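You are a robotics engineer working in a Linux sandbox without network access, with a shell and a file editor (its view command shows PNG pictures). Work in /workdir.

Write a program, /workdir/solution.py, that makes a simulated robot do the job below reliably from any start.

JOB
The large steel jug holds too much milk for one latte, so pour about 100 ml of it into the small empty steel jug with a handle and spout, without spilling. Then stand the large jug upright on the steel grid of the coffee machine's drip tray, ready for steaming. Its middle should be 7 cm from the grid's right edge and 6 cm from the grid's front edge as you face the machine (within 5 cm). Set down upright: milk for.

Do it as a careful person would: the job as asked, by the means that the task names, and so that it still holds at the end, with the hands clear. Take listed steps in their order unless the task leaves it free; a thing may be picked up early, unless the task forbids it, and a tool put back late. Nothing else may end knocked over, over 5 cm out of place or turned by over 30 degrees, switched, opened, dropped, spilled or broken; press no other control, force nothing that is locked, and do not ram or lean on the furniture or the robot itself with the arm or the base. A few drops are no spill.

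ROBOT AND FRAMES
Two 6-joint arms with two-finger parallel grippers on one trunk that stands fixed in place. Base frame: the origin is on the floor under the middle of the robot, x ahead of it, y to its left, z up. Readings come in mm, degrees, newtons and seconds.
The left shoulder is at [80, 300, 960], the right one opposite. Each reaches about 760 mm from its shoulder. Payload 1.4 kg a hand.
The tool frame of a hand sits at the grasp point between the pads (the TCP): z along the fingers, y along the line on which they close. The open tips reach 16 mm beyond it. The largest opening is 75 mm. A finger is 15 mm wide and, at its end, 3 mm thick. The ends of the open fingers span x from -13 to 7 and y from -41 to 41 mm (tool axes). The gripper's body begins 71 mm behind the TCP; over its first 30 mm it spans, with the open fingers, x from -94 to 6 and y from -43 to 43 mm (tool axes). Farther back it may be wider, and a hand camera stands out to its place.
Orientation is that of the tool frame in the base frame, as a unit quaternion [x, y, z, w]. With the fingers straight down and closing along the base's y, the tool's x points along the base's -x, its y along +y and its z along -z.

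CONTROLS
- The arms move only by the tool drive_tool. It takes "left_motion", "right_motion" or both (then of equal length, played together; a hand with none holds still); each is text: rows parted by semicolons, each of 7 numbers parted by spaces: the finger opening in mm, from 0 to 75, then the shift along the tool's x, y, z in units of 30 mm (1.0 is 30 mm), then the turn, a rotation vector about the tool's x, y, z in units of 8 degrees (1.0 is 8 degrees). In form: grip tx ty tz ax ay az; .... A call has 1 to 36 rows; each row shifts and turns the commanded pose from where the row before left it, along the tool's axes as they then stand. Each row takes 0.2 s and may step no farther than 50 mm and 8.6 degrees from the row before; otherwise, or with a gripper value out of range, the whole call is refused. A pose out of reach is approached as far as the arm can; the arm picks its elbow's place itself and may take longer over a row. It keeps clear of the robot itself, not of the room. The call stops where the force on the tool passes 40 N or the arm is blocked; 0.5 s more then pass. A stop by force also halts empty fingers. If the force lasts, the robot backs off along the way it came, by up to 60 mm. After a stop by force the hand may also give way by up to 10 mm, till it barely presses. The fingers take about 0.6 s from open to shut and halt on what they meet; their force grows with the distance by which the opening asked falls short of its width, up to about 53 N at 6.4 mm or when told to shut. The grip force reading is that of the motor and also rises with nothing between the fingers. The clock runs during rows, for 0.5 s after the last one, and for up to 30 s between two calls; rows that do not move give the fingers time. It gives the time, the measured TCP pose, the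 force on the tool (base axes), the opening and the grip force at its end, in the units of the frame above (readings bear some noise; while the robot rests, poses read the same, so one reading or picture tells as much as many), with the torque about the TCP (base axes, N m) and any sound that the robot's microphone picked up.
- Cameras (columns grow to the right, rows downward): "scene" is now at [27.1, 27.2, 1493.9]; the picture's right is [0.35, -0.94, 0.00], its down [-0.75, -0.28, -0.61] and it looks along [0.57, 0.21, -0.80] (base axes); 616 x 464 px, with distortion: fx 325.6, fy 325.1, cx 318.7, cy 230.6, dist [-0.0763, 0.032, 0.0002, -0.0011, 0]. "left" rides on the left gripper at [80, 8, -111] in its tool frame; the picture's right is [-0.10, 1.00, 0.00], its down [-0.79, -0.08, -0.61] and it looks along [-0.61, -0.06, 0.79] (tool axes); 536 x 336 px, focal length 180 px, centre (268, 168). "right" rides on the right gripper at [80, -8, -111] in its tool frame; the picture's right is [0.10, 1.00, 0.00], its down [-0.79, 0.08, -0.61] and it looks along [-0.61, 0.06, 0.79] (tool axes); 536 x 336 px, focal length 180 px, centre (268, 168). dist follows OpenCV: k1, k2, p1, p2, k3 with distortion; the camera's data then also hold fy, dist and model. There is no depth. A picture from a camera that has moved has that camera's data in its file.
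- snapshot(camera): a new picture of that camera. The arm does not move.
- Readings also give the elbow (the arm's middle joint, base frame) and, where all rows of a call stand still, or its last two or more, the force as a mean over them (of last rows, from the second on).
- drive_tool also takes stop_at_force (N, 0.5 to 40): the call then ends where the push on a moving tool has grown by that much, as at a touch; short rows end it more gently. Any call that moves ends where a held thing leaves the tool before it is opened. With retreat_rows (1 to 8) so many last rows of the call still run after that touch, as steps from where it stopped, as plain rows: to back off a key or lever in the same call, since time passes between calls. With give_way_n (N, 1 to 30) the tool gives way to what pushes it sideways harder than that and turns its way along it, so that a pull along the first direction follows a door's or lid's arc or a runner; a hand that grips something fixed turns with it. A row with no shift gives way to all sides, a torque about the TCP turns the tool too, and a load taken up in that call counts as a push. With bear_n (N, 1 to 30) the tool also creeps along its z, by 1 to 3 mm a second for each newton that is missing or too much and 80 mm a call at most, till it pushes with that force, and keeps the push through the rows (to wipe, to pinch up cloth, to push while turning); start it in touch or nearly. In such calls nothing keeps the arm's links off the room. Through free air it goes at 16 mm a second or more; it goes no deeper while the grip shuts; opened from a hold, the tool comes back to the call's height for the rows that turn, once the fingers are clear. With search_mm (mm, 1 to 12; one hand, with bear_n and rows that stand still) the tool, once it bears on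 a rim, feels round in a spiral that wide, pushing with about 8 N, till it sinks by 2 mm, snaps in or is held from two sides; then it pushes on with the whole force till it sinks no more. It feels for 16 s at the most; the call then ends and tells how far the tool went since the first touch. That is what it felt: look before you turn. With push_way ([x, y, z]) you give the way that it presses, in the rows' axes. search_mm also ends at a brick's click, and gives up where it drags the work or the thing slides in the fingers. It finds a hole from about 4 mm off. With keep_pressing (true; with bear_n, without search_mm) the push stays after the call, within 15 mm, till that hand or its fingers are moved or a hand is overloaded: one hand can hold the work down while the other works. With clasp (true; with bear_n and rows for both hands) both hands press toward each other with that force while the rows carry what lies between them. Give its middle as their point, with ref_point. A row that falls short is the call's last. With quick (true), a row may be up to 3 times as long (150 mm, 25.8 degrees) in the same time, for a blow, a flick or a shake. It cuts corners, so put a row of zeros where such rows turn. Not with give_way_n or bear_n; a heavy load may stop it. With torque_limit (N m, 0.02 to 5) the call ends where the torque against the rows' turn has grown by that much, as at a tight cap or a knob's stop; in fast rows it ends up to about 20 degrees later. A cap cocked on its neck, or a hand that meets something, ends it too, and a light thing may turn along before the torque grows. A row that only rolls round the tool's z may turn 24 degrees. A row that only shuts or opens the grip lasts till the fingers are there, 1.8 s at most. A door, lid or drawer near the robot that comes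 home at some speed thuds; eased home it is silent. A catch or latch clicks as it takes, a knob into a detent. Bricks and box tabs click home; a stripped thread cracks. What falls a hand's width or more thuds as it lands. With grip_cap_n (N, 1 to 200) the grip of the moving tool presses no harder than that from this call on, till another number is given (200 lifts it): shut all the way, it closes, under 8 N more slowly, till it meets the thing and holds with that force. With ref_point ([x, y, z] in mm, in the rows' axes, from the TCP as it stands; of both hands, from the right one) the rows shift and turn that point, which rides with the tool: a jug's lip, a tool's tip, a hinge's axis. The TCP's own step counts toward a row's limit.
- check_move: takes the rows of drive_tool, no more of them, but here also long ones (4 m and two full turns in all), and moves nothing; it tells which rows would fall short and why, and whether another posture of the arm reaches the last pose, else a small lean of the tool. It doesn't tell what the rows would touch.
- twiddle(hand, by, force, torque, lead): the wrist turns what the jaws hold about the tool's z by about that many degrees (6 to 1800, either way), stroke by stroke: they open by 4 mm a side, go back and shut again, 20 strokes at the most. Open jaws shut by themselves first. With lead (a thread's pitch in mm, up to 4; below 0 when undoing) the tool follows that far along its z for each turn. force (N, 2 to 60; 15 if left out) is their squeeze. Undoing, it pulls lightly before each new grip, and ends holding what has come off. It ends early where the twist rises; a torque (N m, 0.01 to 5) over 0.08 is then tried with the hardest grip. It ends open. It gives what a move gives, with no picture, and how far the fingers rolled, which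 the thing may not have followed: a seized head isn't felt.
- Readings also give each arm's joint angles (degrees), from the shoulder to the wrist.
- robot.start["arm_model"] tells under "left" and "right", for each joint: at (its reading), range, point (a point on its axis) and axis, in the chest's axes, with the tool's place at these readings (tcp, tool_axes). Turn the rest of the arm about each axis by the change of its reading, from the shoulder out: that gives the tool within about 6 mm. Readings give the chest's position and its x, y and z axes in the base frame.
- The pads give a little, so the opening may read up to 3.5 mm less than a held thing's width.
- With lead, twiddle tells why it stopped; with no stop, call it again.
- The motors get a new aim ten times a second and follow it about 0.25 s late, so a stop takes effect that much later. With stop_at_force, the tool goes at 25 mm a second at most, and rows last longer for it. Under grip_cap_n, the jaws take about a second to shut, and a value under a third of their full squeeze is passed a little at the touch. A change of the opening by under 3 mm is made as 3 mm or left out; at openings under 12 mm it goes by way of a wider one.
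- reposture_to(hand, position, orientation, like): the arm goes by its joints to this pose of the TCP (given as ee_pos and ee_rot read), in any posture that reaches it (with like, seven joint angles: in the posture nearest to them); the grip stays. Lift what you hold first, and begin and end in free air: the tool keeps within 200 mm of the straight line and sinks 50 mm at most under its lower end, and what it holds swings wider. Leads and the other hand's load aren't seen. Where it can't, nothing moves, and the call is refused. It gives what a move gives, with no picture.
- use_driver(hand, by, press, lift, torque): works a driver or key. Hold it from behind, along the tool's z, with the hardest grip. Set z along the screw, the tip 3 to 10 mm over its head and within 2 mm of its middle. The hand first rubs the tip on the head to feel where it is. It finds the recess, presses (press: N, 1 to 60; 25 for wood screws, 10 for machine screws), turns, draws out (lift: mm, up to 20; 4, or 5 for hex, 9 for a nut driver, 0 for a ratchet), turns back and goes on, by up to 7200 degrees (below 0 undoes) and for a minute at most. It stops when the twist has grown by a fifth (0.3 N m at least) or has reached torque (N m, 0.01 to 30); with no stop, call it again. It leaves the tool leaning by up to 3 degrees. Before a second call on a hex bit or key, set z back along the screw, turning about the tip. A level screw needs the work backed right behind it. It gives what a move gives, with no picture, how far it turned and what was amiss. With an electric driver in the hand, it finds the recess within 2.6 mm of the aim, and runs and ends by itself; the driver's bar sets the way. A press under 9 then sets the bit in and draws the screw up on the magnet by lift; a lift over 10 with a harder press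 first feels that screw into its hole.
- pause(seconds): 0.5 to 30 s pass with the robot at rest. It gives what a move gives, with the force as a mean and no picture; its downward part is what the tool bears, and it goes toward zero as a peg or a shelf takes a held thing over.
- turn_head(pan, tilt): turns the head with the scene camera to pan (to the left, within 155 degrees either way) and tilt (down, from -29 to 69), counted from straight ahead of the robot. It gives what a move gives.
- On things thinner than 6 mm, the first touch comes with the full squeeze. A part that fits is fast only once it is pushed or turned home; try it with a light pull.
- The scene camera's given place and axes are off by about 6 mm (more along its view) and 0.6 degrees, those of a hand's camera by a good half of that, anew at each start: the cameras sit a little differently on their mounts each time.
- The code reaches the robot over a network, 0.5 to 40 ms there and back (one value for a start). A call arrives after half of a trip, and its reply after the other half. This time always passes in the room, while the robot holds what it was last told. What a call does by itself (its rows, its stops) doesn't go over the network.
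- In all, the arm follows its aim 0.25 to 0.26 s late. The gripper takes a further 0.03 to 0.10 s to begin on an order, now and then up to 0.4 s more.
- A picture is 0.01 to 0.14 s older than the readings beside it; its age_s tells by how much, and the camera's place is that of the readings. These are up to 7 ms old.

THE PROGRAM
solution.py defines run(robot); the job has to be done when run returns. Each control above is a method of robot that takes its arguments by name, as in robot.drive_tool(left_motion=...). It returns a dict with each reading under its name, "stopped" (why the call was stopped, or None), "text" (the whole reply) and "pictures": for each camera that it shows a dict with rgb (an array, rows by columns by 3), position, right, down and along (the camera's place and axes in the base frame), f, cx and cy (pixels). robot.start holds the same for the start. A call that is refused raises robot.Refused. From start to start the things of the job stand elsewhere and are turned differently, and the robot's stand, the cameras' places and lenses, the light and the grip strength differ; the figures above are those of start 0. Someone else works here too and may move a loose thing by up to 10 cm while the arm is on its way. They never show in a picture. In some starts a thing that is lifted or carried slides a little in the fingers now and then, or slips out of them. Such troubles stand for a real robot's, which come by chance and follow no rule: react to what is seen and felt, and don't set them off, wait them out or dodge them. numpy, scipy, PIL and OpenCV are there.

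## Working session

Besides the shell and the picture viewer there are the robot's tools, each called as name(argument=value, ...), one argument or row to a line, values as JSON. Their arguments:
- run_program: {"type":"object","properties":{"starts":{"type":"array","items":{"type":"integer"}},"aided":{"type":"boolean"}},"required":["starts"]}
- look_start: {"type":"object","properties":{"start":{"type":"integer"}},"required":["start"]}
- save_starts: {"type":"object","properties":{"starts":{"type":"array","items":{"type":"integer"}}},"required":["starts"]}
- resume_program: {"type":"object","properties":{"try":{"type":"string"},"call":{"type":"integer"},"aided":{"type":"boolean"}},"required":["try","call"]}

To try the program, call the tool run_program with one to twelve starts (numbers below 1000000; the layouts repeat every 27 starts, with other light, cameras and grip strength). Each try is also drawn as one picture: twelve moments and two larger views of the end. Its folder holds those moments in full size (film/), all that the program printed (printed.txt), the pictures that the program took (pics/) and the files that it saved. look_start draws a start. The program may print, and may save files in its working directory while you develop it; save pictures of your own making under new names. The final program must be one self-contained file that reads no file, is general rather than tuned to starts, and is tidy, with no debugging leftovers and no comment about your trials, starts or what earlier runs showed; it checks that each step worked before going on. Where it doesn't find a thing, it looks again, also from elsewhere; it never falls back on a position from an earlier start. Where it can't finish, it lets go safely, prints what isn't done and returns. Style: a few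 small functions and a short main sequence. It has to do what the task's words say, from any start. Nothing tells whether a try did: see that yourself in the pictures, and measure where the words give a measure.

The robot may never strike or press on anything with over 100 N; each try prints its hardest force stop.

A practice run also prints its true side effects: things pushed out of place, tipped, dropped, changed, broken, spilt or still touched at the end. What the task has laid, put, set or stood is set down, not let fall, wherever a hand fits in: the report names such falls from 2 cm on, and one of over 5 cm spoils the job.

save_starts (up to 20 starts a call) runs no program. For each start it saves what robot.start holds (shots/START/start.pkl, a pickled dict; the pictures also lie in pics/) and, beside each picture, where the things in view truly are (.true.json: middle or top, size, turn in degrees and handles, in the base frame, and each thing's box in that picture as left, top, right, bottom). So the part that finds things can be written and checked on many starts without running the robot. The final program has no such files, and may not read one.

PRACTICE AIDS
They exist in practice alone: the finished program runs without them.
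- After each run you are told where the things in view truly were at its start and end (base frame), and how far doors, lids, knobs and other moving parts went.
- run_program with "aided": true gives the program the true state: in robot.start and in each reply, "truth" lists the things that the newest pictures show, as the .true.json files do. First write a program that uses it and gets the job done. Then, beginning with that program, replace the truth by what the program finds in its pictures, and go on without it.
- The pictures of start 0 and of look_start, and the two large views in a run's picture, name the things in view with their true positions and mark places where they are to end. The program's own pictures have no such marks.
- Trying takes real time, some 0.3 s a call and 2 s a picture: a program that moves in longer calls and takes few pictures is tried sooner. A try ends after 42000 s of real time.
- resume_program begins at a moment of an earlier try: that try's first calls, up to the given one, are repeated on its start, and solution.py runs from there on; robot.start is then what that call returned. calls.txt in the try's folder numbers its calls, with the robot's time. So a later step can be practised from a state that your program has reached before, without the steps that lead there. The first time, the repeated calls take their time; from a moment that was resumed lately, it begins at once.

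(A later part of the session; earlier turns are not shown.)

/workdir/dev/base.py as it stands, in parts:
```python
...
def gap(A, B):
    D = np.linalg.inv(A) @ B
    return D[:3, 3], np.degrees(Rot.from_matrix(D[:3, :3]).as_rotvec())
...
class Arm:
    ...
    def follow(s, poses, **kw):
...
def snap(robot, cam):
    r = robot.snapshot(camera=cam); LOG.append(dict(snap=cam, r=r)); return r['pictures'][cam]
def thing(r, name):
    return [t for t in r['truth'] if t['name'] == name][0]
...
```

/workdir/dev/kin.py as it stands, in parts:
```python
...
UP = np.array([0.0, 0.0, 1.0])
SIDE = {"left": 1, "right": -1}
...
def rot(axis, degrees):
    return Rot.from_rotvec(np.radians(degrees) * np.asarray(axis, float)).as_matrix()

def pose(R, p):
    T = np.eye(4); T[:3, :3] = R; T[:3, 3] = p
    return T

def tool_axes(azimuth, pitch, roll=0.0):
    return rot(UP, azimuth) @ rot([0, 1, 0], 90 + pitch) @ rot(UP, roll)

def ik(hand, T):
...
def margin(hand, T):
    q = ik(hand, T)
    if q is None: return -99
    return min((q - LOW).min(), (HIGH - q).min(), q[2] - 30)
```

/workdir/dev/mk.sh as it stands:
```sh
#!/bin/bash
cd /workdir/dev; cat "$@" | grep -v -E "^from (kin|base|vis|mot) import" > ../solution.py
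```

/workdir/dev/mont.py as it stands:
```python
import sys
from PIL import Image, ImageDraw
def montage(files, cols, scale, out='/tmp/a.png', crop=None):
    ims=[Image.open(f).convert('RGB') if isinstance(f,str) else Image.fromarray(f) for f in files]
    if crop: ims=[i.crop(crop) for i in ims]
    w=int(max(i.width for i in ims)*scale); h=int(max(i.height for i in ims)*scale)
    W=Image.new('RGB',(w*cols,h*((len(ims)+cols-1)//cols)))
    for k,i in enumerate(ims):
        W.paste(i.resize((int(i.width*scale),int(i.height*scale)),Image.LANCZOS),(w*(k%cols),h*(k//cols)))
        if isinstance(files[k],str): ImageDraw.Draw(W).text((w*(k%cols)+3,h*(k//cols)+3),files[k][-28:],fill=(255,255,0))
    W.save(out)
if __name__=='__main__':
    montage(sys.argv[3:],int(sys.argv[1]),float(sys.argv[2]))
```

View /tmp/a.png

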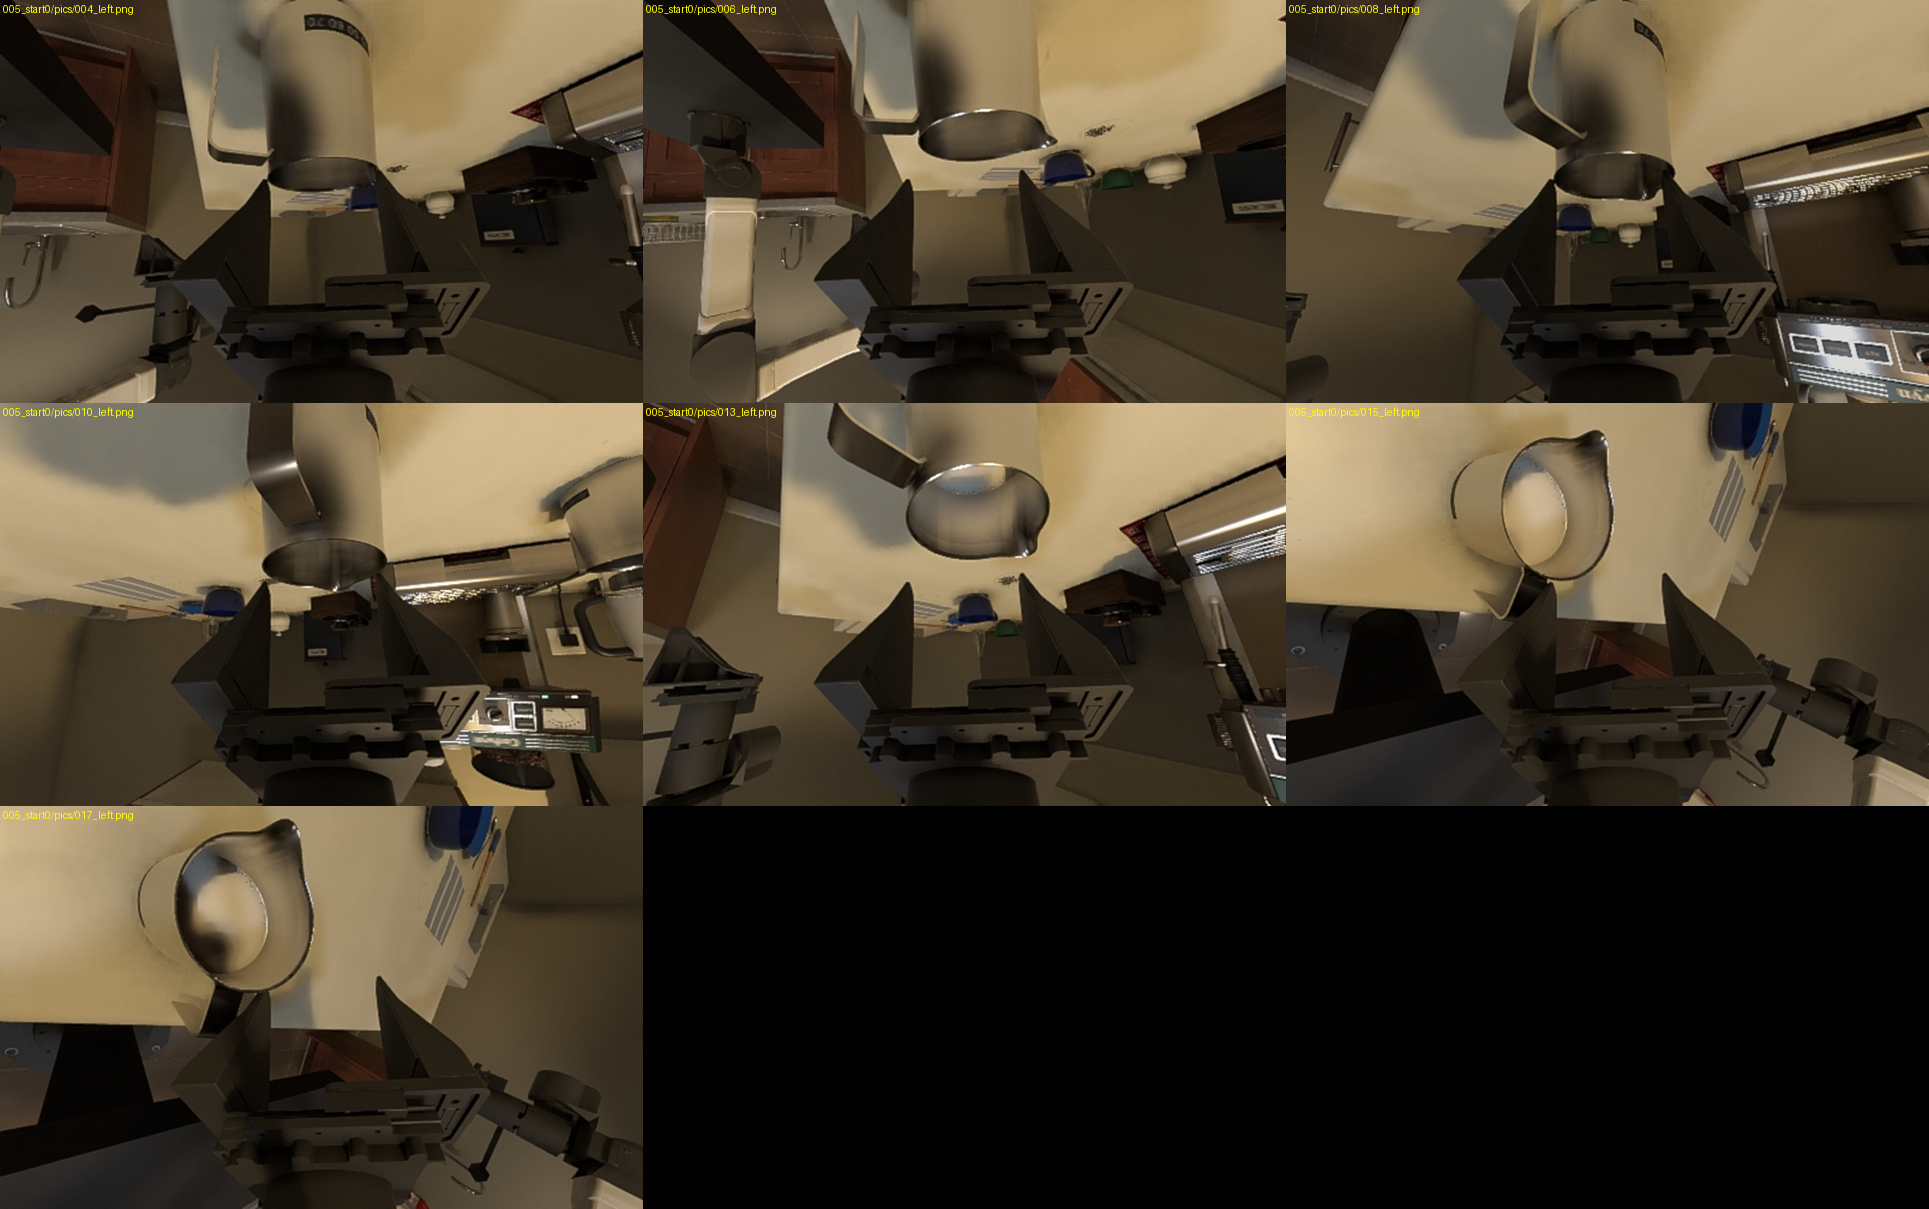

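```bash
cd /workdir/dev && cat > vis0.py <<'EOF'
from kin import *
import cv2, json
from scipy.ndimage import map_coordinates, gaussian_filter
from PIL import Image
def load(f):
    c = json.load(open(f[:-4] + '.json')); c = {k: (np.array(v) if isinstance(v, list) else v) for k, v in c.items()}
    c['rgb'] = np.array(Image.open(f).convert('RGB')); return c
def project(cam, pts):
    v = (pts - cam['position']) @ np.array([cam['right'], cam['down'], cam['along']]).T
    z = np.maximum(v[..., 2], 1.0); x, y = v[..., 0] / z, v[..., 1] / z
    if 'dist' in cam:
        k1, k2, p1, p2, k3 = cam['dist']; r2 = x * x + y * y; g = 1 + r2 * (k1 + r2 * (k2 + r2 * k3))
        x, y = x * g + 2 * p1 * x * y + p2 * (r2 + 2 * x * x), y * g + p1 * (r2 + 2 * y * y) + 2 * p2 * x * y
    return np.stack([cam['cx'] + cam['f'] * x, cam['cy'] + cam.get('fy', cam['f']) * y], -1)
def apply(T, p): return p @ T[:3, :3].T + T[:3, 3]
SH = dict(rim=38., tip=53., sw=16., sp=1.5, tipz=0., r0=44., r1=41., r2=37., hx=79., hx2=78., hz=101., hz2=99., hb=33., hw=8., rc=6.)
def curves(S, eye, H=110.):
    """list of (name, points) in the jug's frame"""
    a = np.radians(np.r_[np.arange(-180, -140, 3.), np.arange(-140, 140, 7.), np.arange(140, 181, 3.)])
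    b = np.exp(-(np.abs(np.pi - np.abs(a)) / np.radians(S['sw'])) ** S['sp'])
    r = S['rim'] + (S['tip'] - S['rim']) * b
    out = [('rim', np.c_[r * np.cos(a), r * np.sin(a), H - .7 + S['tipz'] * b])]
    az, d = np.arctan2(eye[1], eye[0]), np.hypot(eye[0], eye[1])
    z = np.linspace(6, 95, 16); rr = np.polyval(np.polyfit([6, 50, 95], [S['r0'], S['r1'], S['r2']], 2), z); sl = np.gradient(rr, z)
    c = np.arccos(np.clip((rr + sl * (eye[2] - z)) / d, -1, 1))
    for s in (1, -1):
        p = np.c_[rr * np.cos(az + s * c), rr * np.sin(az + s * c), z]
        out.append(('side', p))
    t = az + np.linspace(-c[0], c[0], 20) * .9
    out.append(('foot', np.c_[(S['r0'] - .7) * np.cos(t), (S['r0'] - .7) * np.sin(t), 1.5 + 0 * t]))
    k = np.linspace(0, np.pi / 2, 4)
    line = np.r_[np.linspace([42, S['hz']], [S['hx'] - S['rc'] - 3, S['hz2']], 8), np.c_[S['hx'] - S['rc'] + S['rc'] * np.sin(k), S['hz2'] - S['rc'] + S['rc'] * np.cos(k)], np.linspace([S['hx'], S['hz2'] - S['rc'] - 4], [S['hx2'], S['hb']], 12)]
    for s in (1, -1):
        out.append(('handle', np.c_[line[:, 0], 0 * line[:, 0] + s * S['hw'], line[:, 1]]))
    out.append(('end', np.linspace([S['hx2'], -S['hw'] * .7, S['hb']], [S['hx2'], S['hw'] * .7, S['hb']], 4)))
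    return out
def hidden(p, eye):
    d = eye - p; d /= np.linalg.norm(d, axis=1)[:, None]
    q = p[:, None] + d[:, None] * np.arange(6, 130, 4)[:, None]
    return ((np.hypot(q[..., 0], q[..., 1]) < 42.5 - .075 * q[..., 2]) & (q[..., 2] > 0) & (q[..., 2] < 108)).any(1)
def model(S, cam, T, eye=None):
    if eye is None: eye = apply(np.linalg.inv(T), cam['position'])
    cs = curves(S, eye)
    p = np.vstack([c for _, c in cs]); t = np.vstack([np.gradient(c, axis=0) for _, c in cs]); nm = np.concatenate([[n] * len(c) for n, c in cs])
    u = project(cam, apply(T, p)); d = project(cam, apply(T, p + .1 * t)) - u
    n = np.c_[-d[:, 1], d[:, 0]]; n /= np.linalg.norm(n, axis=1)[:, None] + 1e-9
    h, w = cam['rgb'].shape[:2]
    ok = ~hidden(p, eye) & (u > 2).all(1) & (u[:, 0] < w - 3) & (u[:, 1] < h - 3) & ~((nm == 'side') & (p[:, 0] < -30) & (p[:, 2] > 45))
    return p, u, n, ok, nm
def energy(rgb, sigma=1.0, tau=.06):
    g = np.log(rgb.astype(np.float32).mean(2) + 12)
    D = lambda a, b: gaussian_filter(g, sigma, order=(b, a))
    gx, gy, gxx, gxy, gyy = D(1, 0), D(0, 1), D(2, 0), D(1, 1), D(0, 2)
    out = []
    for a in np.arange(12) * np.pi / 12:
        c, s = np.cos(a), np.sin(a)
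        e = np.hypot(c * gx + s * gy, sigma * (c * c * gxx + 2 * c * s * gxy + s * s * gyy)) * sigma
        out.append(e / (e + tau))
    E = np.array(out, np.float32)
    return E - .6 * np.roll(E, 6, 0)
def moved(T, x, centre=np.array([0, 0, 70.])):
    R = Rot.from_rotvec(np.radians(x[..., 3:])).as_matrix(); c = apply(T, centre)
    out = np.zeros(x.shape[:-1] + (4, 4)); out[..., 3, 3] = 1
    out[..., :3, :3] = R @ T[:3, :3]; out[..., :3, 3] = c + x[..., :3] + (R @ (T[:3, 3] - c))
    return out
def cem(S, cam, T, sig, rng=np.random.default_rng(0)):
    E0 = energy(cam['rgb']); mean = np.zeros(6); C = np.diag(np.array(sig, float) ** 2)
    for it, blur in enumerate([4, 3, 3, 2, 2, 2, 1.5, 1.5, 1, 1, 1, 0.5, .5, 0, 0, 0]):
        E = gaussian_filter(E0, (0, blur, blur)) if blur else E0
        p, u, n, ok, nm = model(S, cam, moved(T, mean)); p, n = p[ok], n[ok]
        k = np.round(np.arctan2(n[:, 1], n[:, 0]) * 12 / np.pi).astype(int) % 12
        x = rng.multivariate_normal(mean, C, 3000 if it < 2 else 600); M = moved(T, x)
        uv = project(cam, p @ M[:, :3, :3].transpose(0, 2, 1) + M[:, None, :3, 3])
        sc = map_coordinates(E, [k + 0 * uv[..., 0], uv[..., 1], uv[..., 0]], order=1).mean(1)
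        el = x[np.argsort(-sc)[:40]]; mean = el.mean(0); C = 1.3 * np.cov(el.T) + np.eye(6) * .01
    return moved(T, mean), sc.max()
def overlay(S, cam, T, z=4, size=200):
    p, u, n, ok, nm = model(S, cam, T); c = ((u[ok].min(0) + u[ok].max(0)) / 2 - size / 2).astype(int)
    im = np.array(Image.fromarray(cam['rgb']).crop((*c, *(c + size))).point(lambda v: 255 * (v / 255) ** .8).resize((size * z, size * z), Image.BICUBIC))
    for q in (u[ok] - c + .5) * z - .5: cv2.circle(im, tuple((q * 8).astype(int)), 10, (255, 0, 0), -1, cv2.LINE_AA, 3)
    return im
EOF
cat > fit0.py <<'EOF'
from vis0 import *
from mont import montage
import pickle
np.set_printoptions(suppress=True, linewidth=200, precision=1)
J = pose(rot(UP,180), [424,-17,900])
fs=[f'../runs/005_start0/pics/{n:03d}_left.png' for n in (4,6,8,10,13,15,17)]+[f'../runs/003_start0/pics/{n}.png' for n in ('008_left','020_left','023_left','034_right','040_right')]
ims=[];Ts=[]
for f in fs:
    cam=load(f); T,sc=cem(SH,cam,J,[9,9,9,3,3,5]); print(f,sc,apply(T,np.array([0,0,70.]))-apply(J,np.array([0,0,70.])),np.degrees(Rot.from_matrix(T[:3,:3]@J[:3,:3].T).as_rotvec()))
    ims.append(overlay(SH,cam,T,3,160)); Ts.append(T)
pickle.dump((fs,Ts),open('fit0.pkl','wb'))
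montage(ims,4,1)
EOF
time python3 fit0.py
```

```text
../runs/005_start0/pics/004_left.png 0.43576336 [  5.7 -19.5  -4.5] [-1.2 -1.   3. ]
../runs/005_start0/pics/006_left.png 0.5174642 [ 5.8 -5.8  0.8] [-1.7 -2.4  6.3]
../runs/005_start0/pics/008_left.png 0.38424143 [ 8.8 -6.6  2.2] [-1.7 -0.1  1. ]
../runs/005_start0/pics/010_left.png 0.4229845 [ 3.3 -4.6  4.1] [ 0.4 -1.5 -1. ]
../runs/005_start0/pics/013_left.png 0.5080501 [ 9.1 -5.4  2.1] [-1.6 -4.1  4.5]
../runs/005_start0/pics/015_left.png 0.4470748 [6.6 1.5 2.5] [-3.  -3.8 -6.8]
../runs/005_start0/pics/017_left.png 0.4405421 [9.7 0.9 4.2] [-2.5 -2.9 -2.7]
../runs/003_start0/pics/008_left.png 0.52112776 [ 2.9 -1.7 -8.7] [ 0.9 -0.3  6.6]
../runs/003_start0/pics/020_left.png 0.48820075 [  5.9 -15.7 -10.7] [-4.  -0.2  2.2]
../runs/003_start0/pics/023_left.png 0.49365112 [ 8.7 -8.2 -6.9] [-2.4 -3.2  5.9]
../runs/003_start0/pics/034_right.png 0.45625153 [-2.3 -0.8  4.6] [2.1 3.1 3.3]
../runs/003_start0/pics/040_right.png 0.48717055 [-0.7  3.   0.1] [ 2.4  0.9 -2.2]
real	0m9.504s
user	0m8.360s
sys	0m0.313s
```

View /tmp/a.png

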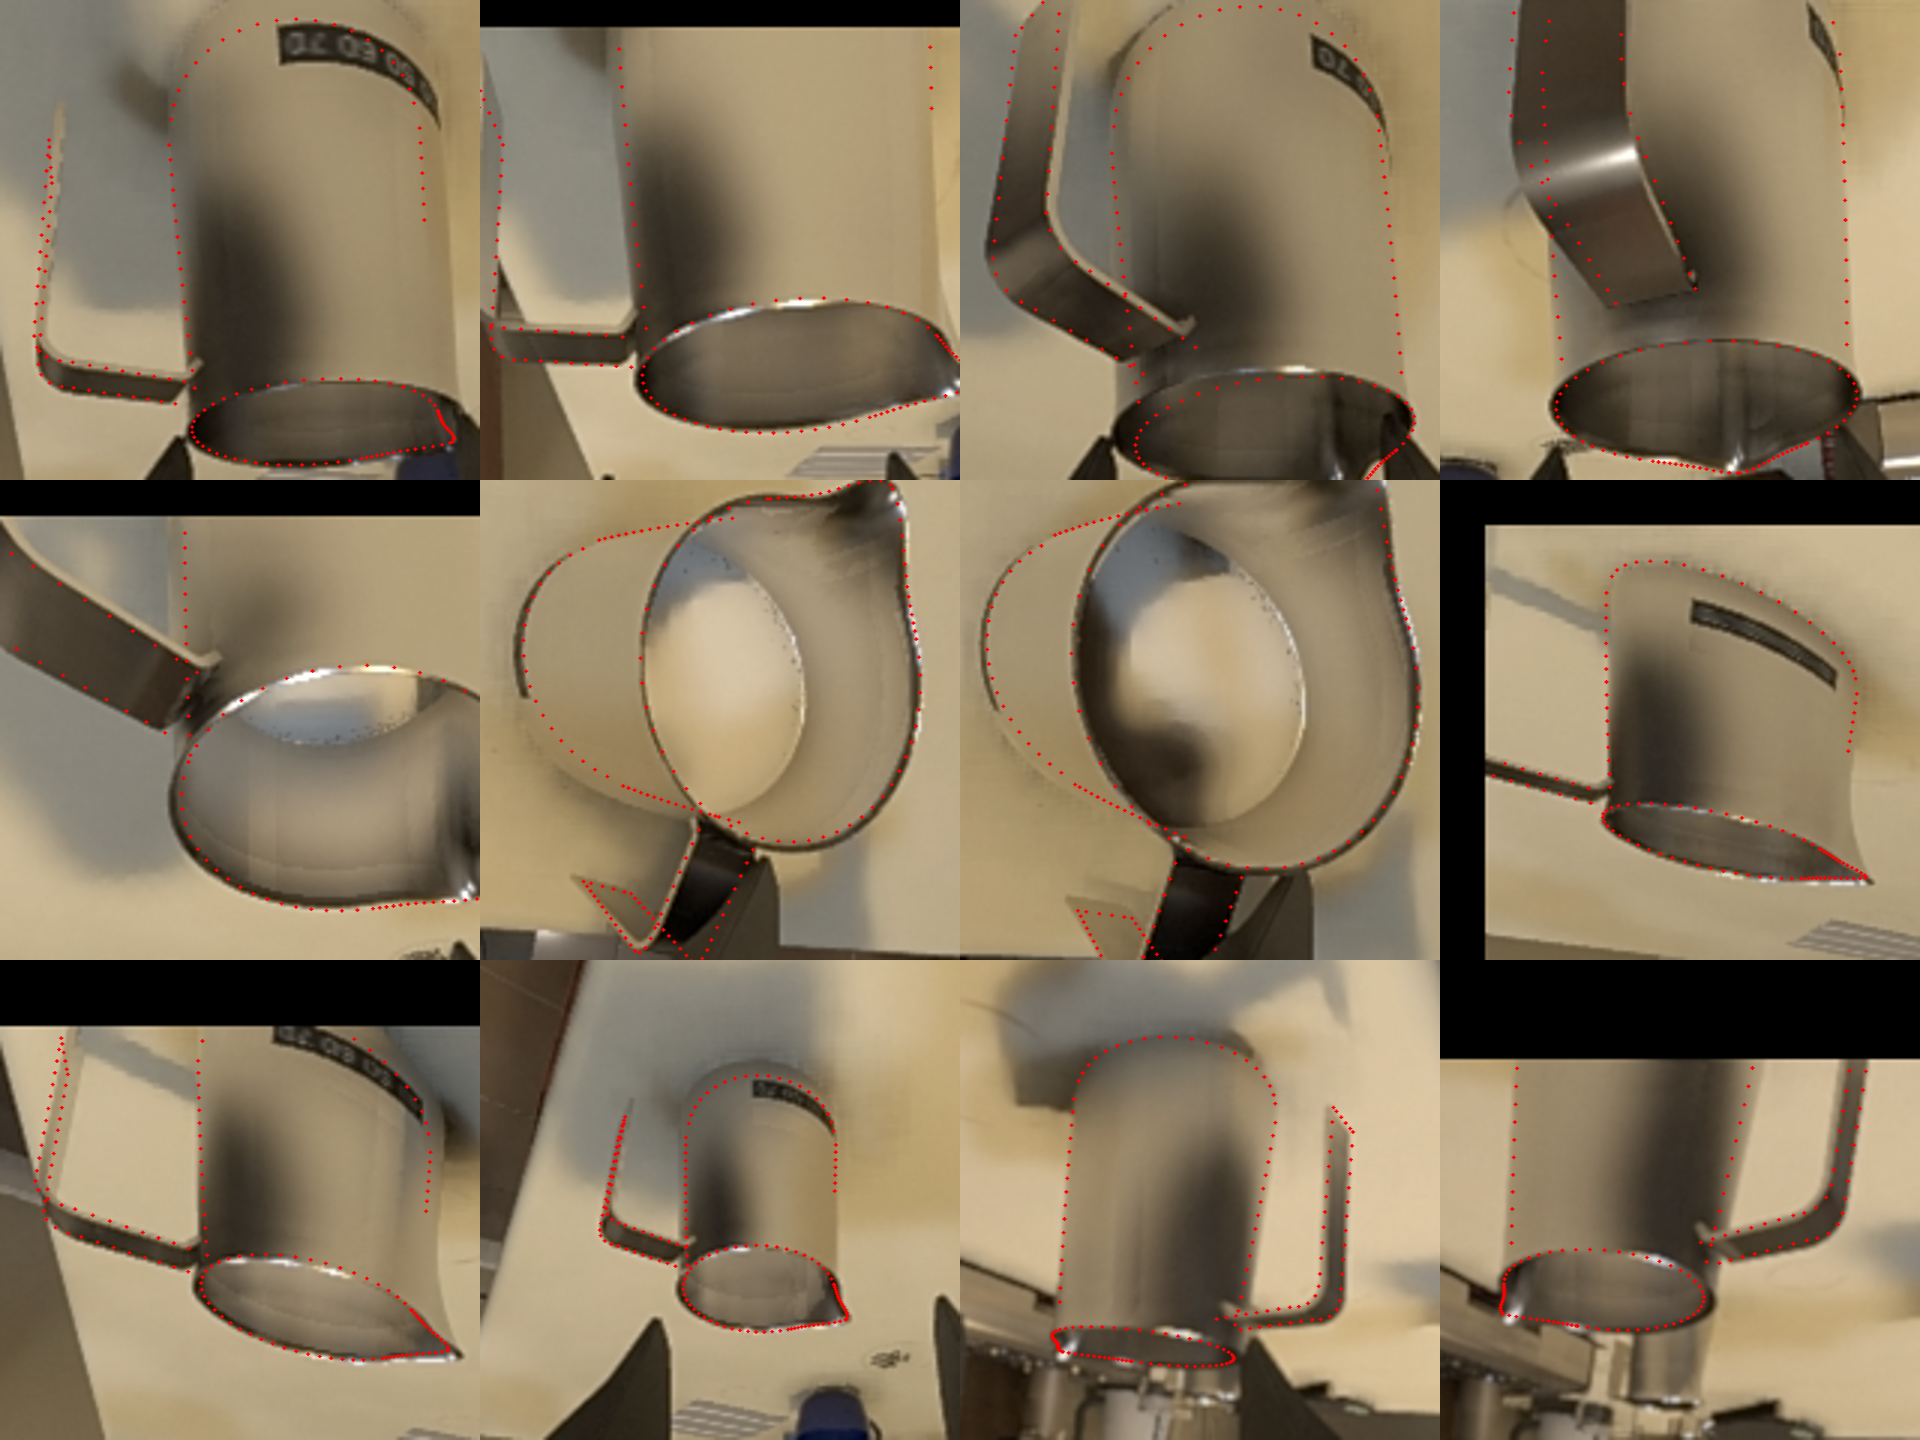

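```bash
cd /workdir/dev && cat > fit1.py <<'EOF'
from vis0 import *
from mont import montage
import pickle
from scipy.optimize import least_squares
np.set_printoptions(suppress=True, linewidth=200, precision=1)
fs,Ts=pickle.load(open('fit0.pkl','rb'))
cams=[load(f) for f in fs]; Es=[energy(c['rgb'],.8) for c in cams]
S=dict(SH,rim=40,r2=39,r1=42,hx=77,hx2=76,tip=54.5,hb=30)
Ts=[cem(S,c,T,[3,3,3,2,2,3])[0] for c,T in zip(cams,Ts)]
keys=[k for k in S if k not in ('r0','tip')]
for it,rg in enumerate([4,3,3,2.5,2,2,2,1.5,1.5,1.5]):
    obs=[]
    for cam,T,E in zip(cams,Ts,Es):
        p,u,n,ok,nm=model(S,cam,T); k=np.round(np.arctan2(n[:,1],n[:,0])*12/np.pi).astype(int)%12
        d=np.arange(-rg,rg+.01,.1); q=u[:,None]+n[:,None]*d[:,None]
        e=map_coordinates(E,[k[:,None]+0*d,q[...,1],q[...,0]],order=3,mode='nearest')
        j=e.argmax(1); w=ok*(j>0)*(j<len(d)-1)*np.clip(e.max(1),0,1)
        obs.append((u+n*d[j][:,None],n,w,apply(np.linalg.inv(T),cam['position'])))
    def res(x):
        s=dict(S,**dict(zip(keys,x))); s['tip']=133-1.2-s['hx']; out=[]
        for i,(cam,T,(t,n,w,eye)) in enumerate(zip(cams,Ts,obs)):
            p=np.vstack([c for _,c in curves(s,eye)])
            out.append(w*((project(cam,apply(moved(T,x[len(keys)+6*i:][:6]),p))-t)*n).sum(1))
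        return np.concatenate(out+[.02*(x-x0)])
    x0=np.r_[[S[k] for k in keys],np.zeros(6*len(cams))]
    r=least_squares(res,x0,loss='soft_l1',f_scale=.2,max_nfev=6)
    S.update(zip(keys,r.x)); S['tip']=133-1.2-S['hx']; Ts=[moved(T,r.x[len(keys)+6*i:][:6]) for i,T in enumerate(Ts)]
    print(round(r.cost,1),{k:round(float(v),1) for k,v in S.items()})
J = pose(rot(UP,180), [411+(S['hx']+1.2-66.5),-17,900])
for T in Ts: print(apply(T,np.array([0,0,70.]))-apply(J,np.array([0,0,70.])),np.degrees(Rot.from_matrix(T[:3,:3]@J[:3,:3].T).as_rotvec()))
pickle.dump((S,fs,Ts),open('fit1.pkl','wb'))
montage([overlay(S,c,T,3,160) for c,T in zip(cams,Ts)],4,1)
EOF
time python3 fit1.py
```

```text
162.1 {'rim': 41.1, 'tip': 53.9, 'sw': 17.3, 'sp': 2.4, 'tipz': 2.1, 'r0': 44.0, 'r1': 42.2, 'r2': 39.7, 'hx': 77.9, 'hx2': 74.3, 'hz': 100.5, 'hz2': 100.1, 'hb': 29.4, 'hw': 8.8, 'rc': 8.4}
130.4 {'rim': 41.4, 'tip': 53.9, 'sw': 16.7, 'sp': 2.6, 'tipz': 2.8, 'r0': 44.0, 'r1': 42.4, 'r2': 39.8, 'hx': 77.9, 'hx2': 74.1, 'hz': 100.3, 'hz2': 99.7, 'hb': 29.3, 'hw': 9.0, 'rc': 8.0}
132.9 {'rim': 41.3, 'tip': 53.9, 'sw': 16.6, 'sp': 2.7, 'tipz': 2.7, 'r0': 44.0, 'r1': 42.5, 'r2': 40.0, 'hx': 77.9, 'hx2': 73.8, 'hz': 100.6, 'hz2': 99.8, 'hb': 29.6, 'hw': 9.1, 'rc': 8.1}
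115.4 {'rim': 41.4, 'tip': 54.1, 'sw': 16.8, 'sp': 2.8, 'tipz': 2.7, 'r0': 44.0, 'r1': 42.5, 'r2': 39.9, 'hx': 77.7, 'hx2': 73.7, 'hz': 100.7, 'hz2': 99.9, 'hb': 29.9, 'hw': 9.1, 'rc': 8.1}
91.6 {'rim': 41.5, 'tip': 54.1, 'sw': 16.7, 'sp': 2.9, 'tipz': 2.8, 'r0': 44.0, 'r1': 42.7, 'r2': 40.0, 'hx': 77.7, 'hx2': 73.7, 'hz': 100.9, 'hz2': 99.8, 'hb': 29.8, 'hw': 9.1, 'rc': 7.7}
87.1 {'rim': 41.6, 'tip': 53.9, 'sw': 16.7, 'sp': 3.0, 'tipz': 3.1, 'r0': 44.0, 'r1': 42.8, 'r2': 39.9, 'hx': 77.9, 'hx2': 73.8, 'hz': 100.8, 'hz2': 99.7, 'hb': 29.7, 'hw': 9.2, 'rc': 7.6}
86.5 {'rim': 41.7, 'tip': 53.8, 'sw': 16.7, 'sp': 3.0, 'tipz': 3.0, 'r0': 44.0, 'r1': 42.8, 'r2': 40.0, 'hx': 78.0, 'hx2': 73.8, 'hz': 100.8, 'hz2': 99.6, 'hb': 29.4, 'hw': 9.2, 'rc': 7.5}
58.9 {'rim': 41.8, 'tip': 53.6, 'sw': 16.8, 'sp': 3.1, 'tipz': 3.1, 'r0': 44.0, 'r1': 42.9, 'r2': 40.0, 'hx': 78.2, 'hx2': 73.8, 'hz': 100.9, 'hz2': 99.4, 'hb': 28.5, 'hw': 9.3, 'rc': 7.4}
54.1 {'rim': 41.9, 'tip': 53.5, 'sw': 16.9, 'sp': 3.1, 'tipz': 3.1, 'r0': 44.0, 'r1': 42.9, 'r2': 40.0, 'hx': 78.3, 'hx2': 73.7, 'hz': 100.9, 'hz2': 99.6, 'hb': 29.1, 'hw': 9.3, 'rc': 8.1}
51.8 {'rim': 41.9, 'tip': 53.6, 'sw': 16.9, 'sp': 3.0, 'tipz': 3.2, 'r0': 44.0, 'r1': 42.9, 'r2': 40.0, 'hx': 78.2, 'hx2': 73.7, 'hz': 101.1, 'hz2': 99.5, 'hb': 29.5, 'hw': 9.2, 'rc': 7.7}
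[  6.4 -18.   -3.9] [0.7 0.  0.5]
[ 5.5 -8.5 -0.6] [ 0.3 -0.4  1.8]
[ 6.5 -7.3  0.7] [ 1.   0.8 -0.4]
[ 7.5 -5.9  0.7] [1.  1.2 0. ]
[ 8.3 -6.4  0.5] [ 0.5 -0.4  1. ]
[ 5.9 -0.4 -4. ] [ 0.5  0.2 -8.4]
[ 9.5 -1.3 -1.4] [ 0.4 -0.8 -4.8]
[  5.6  -5.5 -10.4] [3.3 0.5 7.8]
[  5.1 -14.3 -10.2] [-0.9  3.  -1.4]
[ 4.7 -2.4 -4.7] [1.5 0.2 3.2]
[-2.2  1.8  3.1] [0.  3.5 1.5]
[-2.9  2.  -0.1] [-0.1  2.4 -0.8]
real	0m50.696s
user	0m52.856s
sys	0m1.231s
```

View /tmp/a.png

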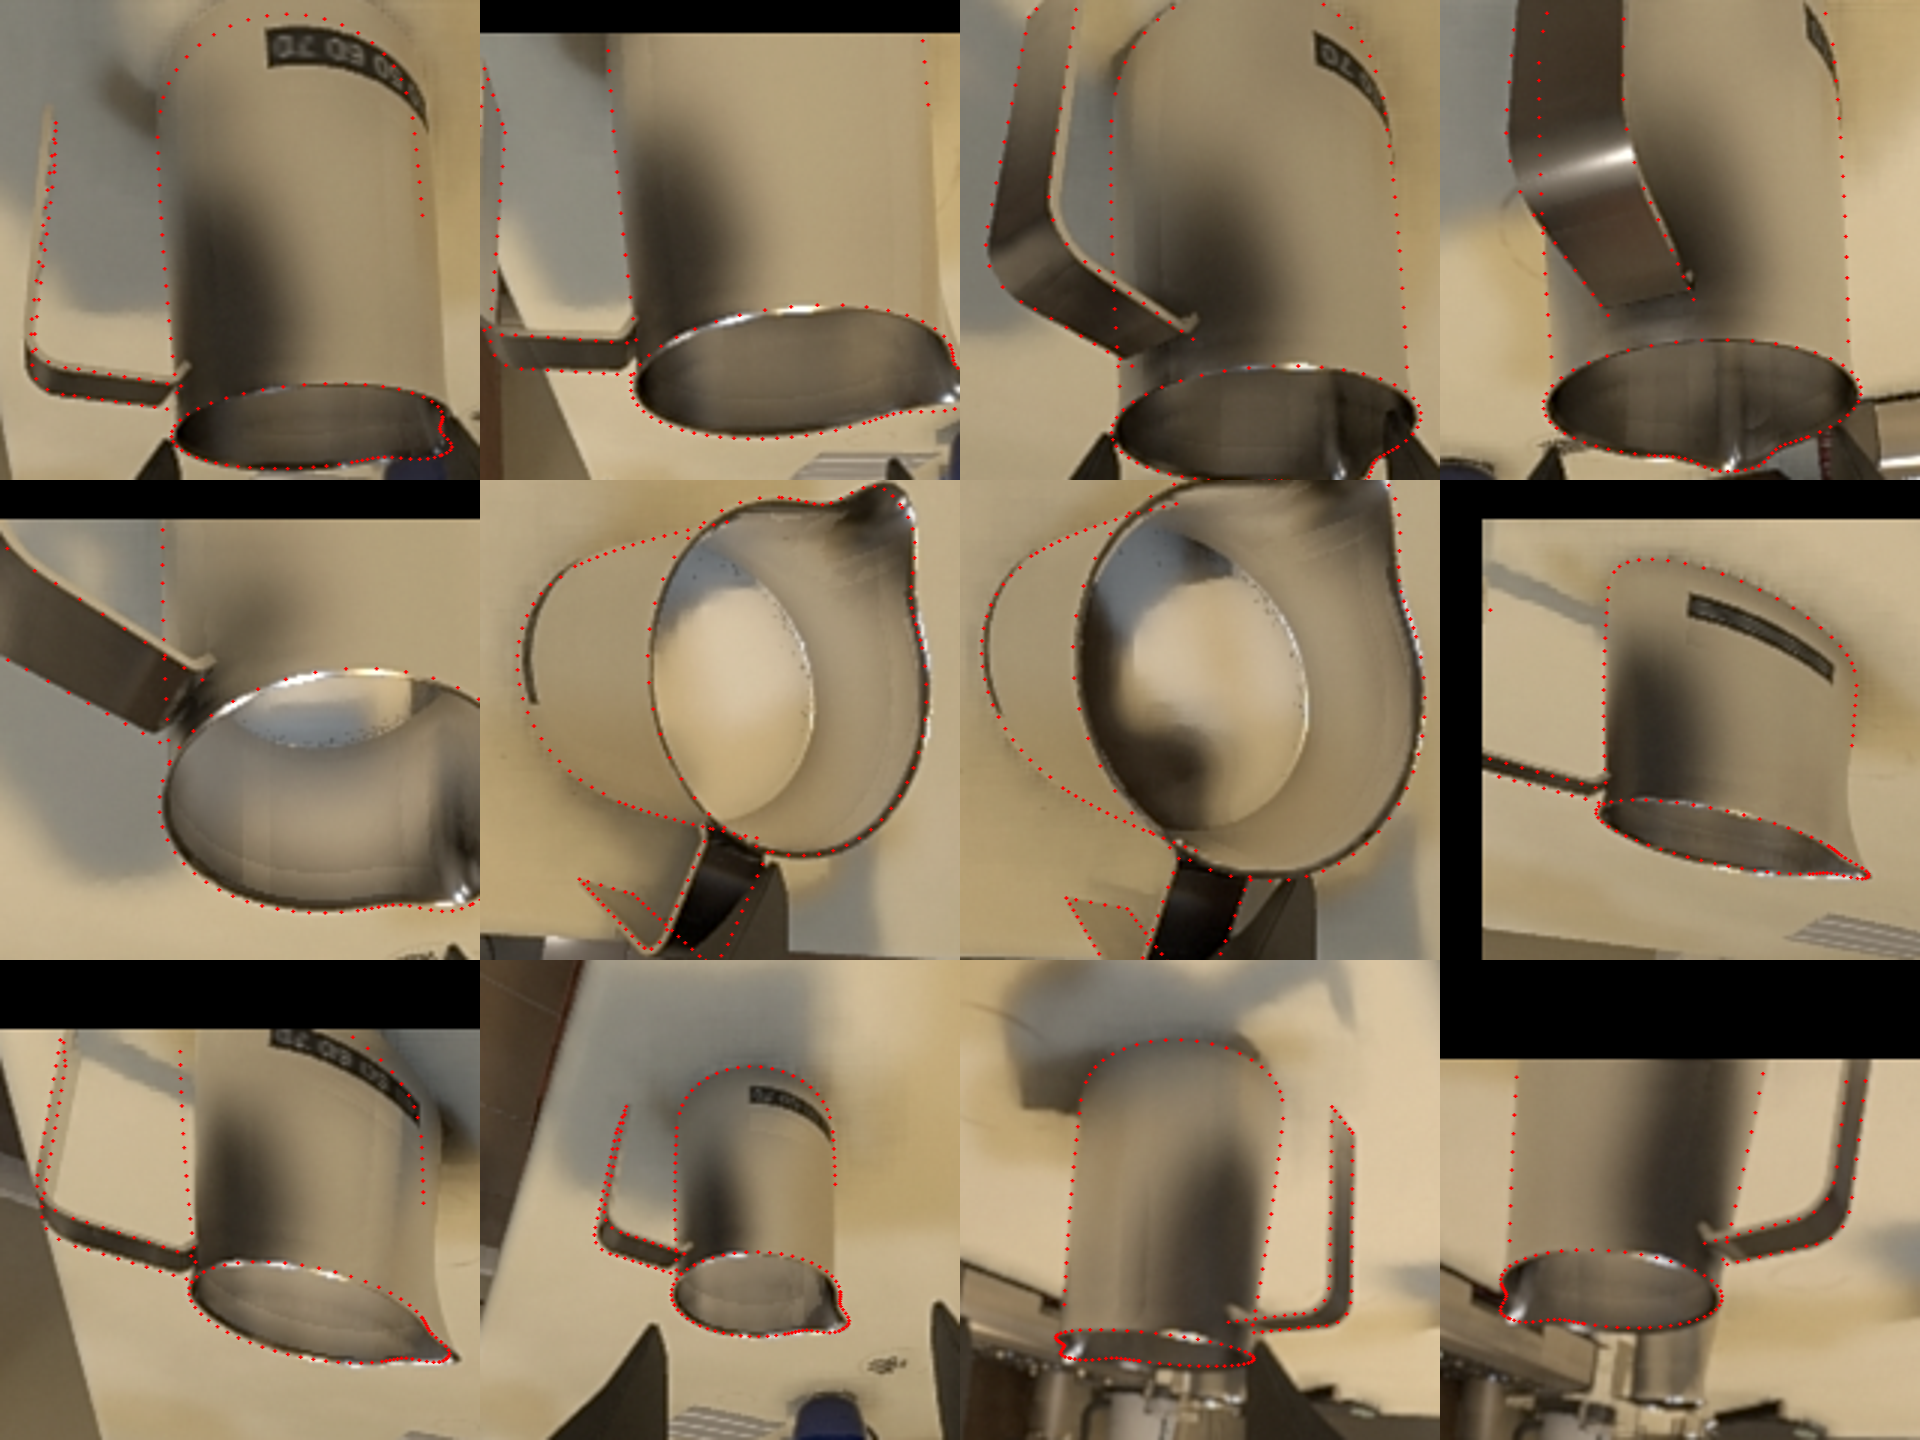

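```bash
cd /workdir/dev && cat > mot.py <<'EOF'
from kin import *
from base import *
def shift(x=0, y=0, z=0): return pose(np.eye(3), [x, y, z])
def apply(T, p): return p @ T[:3, :3].T + T[:3, 3]
def jug_pose(t, off=12):
    Rz = rot(UP, t['yaw']); return pose(Rz, np.array([*t['centre'][:2], 900.0]) - off * Rz[:, 0])
def chain(hand, q):
    s = SIDE[hand]; Y = [0, 1, 0]
    steps = [([60, 300 * s, 960], UP, -s * q[0]), ([20, 0, 0], Y, q[1]), ([0, 0, 264], Y, q[2] - 90), ([245, 0, 60], Y, q[3]), ([74, 0, 0], UP, s * (q[4] - 90))]
    T, out = np.eye(4), []
    for p, a, d in steps:
        T = T @ pose(rot(a, d), p); out.append((T[:3, 3], T[:3, :3] @ a))
    T = T @ pose(rot(Y, 90) @ rot(UP, -s * q[5]), [0, 0, 0]); out.append((T[:3, 3], T[:3, 2]))
    return T @ shift(44, 0, 166.4), np.array([o[0] for o in out]), np.array([o[1] for o in out]) * np.array([-s, 1, 1, 1, s, -s])[:, None]
def fk(hand, q): return chain(hand, q)[0]
def swing(arm, T, deg=5):
    a, b = ik(arm.hand, arm.aim), ik(arm.hand, T)
    n = int(np.abs(b - a).max() / deg) + 1
    while True:
        P = [fk(arm.hand, a + (b - a) * k / n) for k in range(n + 1)]
        g = [gap(A, B) for A, B in zip(P, P[1:])]
        if max(np.linalg.norm(t) for t, _ in g) < 40 and max(np.linalg.norm(r) for _, r in g) < 8: break
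        n += 1
    return arm.follow(P[1:] + [P[-1]] * 2)
def park(arm):
    s = SIDE[arm.hand]
    swing(arm, pose(tool_axes(55 * s, 55), [225, 535 * s, 1130]))
EOF
cat > e4.py <<'EOF'
def cam_view(hand, J, az, p, roll, back, up, side=0):
    R = tool_axes(az, p, roll); c = J[:3, 3] + rot(UP, az) @ [-back, side, up]
    return pose(R, c - R @ [80, 8 * SIDE[hand], -111])
def main(robot):
    L, R = Arm(robot, 'left'), Arm(robot, 'right')
    S = jug_pose(thing(robot.start, 'small milk jug'), 11)
    park(L); park(R)
    robot.turn_head(pan=5, tilt=45); snap(robot, 'scene')
    if abs(S[1, 3] - 259) > 4 or abs(S[0, 3] - 560) > 4: return
    swing(L, pose(tool_axes(0, 45), [400, 300, 1150]))
    for v in [(0, 45, 0, 150, 190), (-40, 45, 0, 120, 165), (25, 45, 0, 120, 165), (0, 40, 100, 100, 240, 30), (0, 40, 100, 60, 240, 30), (0, 40, 100, 30, 240, 30), (-30, 40, 100, 60, 240, 30)]:
        T = cam_view('left', S, *v); m = margin('left', T); print(v, m, T[:3, 3].round())
        if m > 1: swing(L, T); snap(robot, 'left')
    swing(L, pose(tool_axes(-30, 20), [400, 200, 1200]))
    R.grip = 0
    swing(R, pose(tool_axes(20, 10), [440, -40, 1160]))
    swing(L, pose(tool_axes(-70, 30), [390, 60, 1160])); snap(robot, 'left'); snap(robot, 'scene')
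    park(L)
    swing(R, pose(tool_axes(60, -10, 70), [300, 0, 1300])); snap(robot, 'scene')
    swing(R, pose(tool_axes(60, -10, -20), [300, 0, 1300])); snap(robot, 'scene')
EOF
python3 -c "
from mot import *
for h in SIDE:
    T=pose(tool_axes(20,30,40),[500,100,1050]); print(np.abs(fk(h,ik(h,T))-T).max())
    s=SIDE[h]; print(ik(h,pose(tool_axes(55 * s, 55), [225, 535 * s, 1130])))
for h,T in (('right',pose(tool_axes(20, 10), [440, -40, 1160])),('left',pose(tool_axes(-70, 30), [390, 60, 1160])),('right',pose(tool_axes(60, -10, 70), [300, 0, 1300])),('right',pose(tool_axes(60, -10, -20), [300, 0, 1300]))): print(ik(h,T))
"; ./mk.sh kin.py base.py mot.py e4.py
```

```text
5.620504062164855e-16
[-5.49070085e+01 -1.07333385e+01  8.27312620e+01  7.30021120e+01
  9.00533377e+01  7.61741914e-02]
2.2737367544323206e-13
[-5.49070085e+01 -1.07333385e+01  8.27312620e+01  7.30021120e+01
  9.00533377e+01  7.61741914e-02]
[ 41.53529479  -7.02284341 105.32626981   2.43019843 111.19219854
   3.92008988]
[ 23.48800533   1.78756271  77.37536995  50.83118621  51.07390657
 -27.79420864]
[ 35.06208987 -22.34942058 110.55765841  -9.21247998  65.46618108
  74.6163039 ]
[ 48.41427928 -24.99373367 105.53746499  -0.74738898  78.59267463
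 -17.96114537]
```

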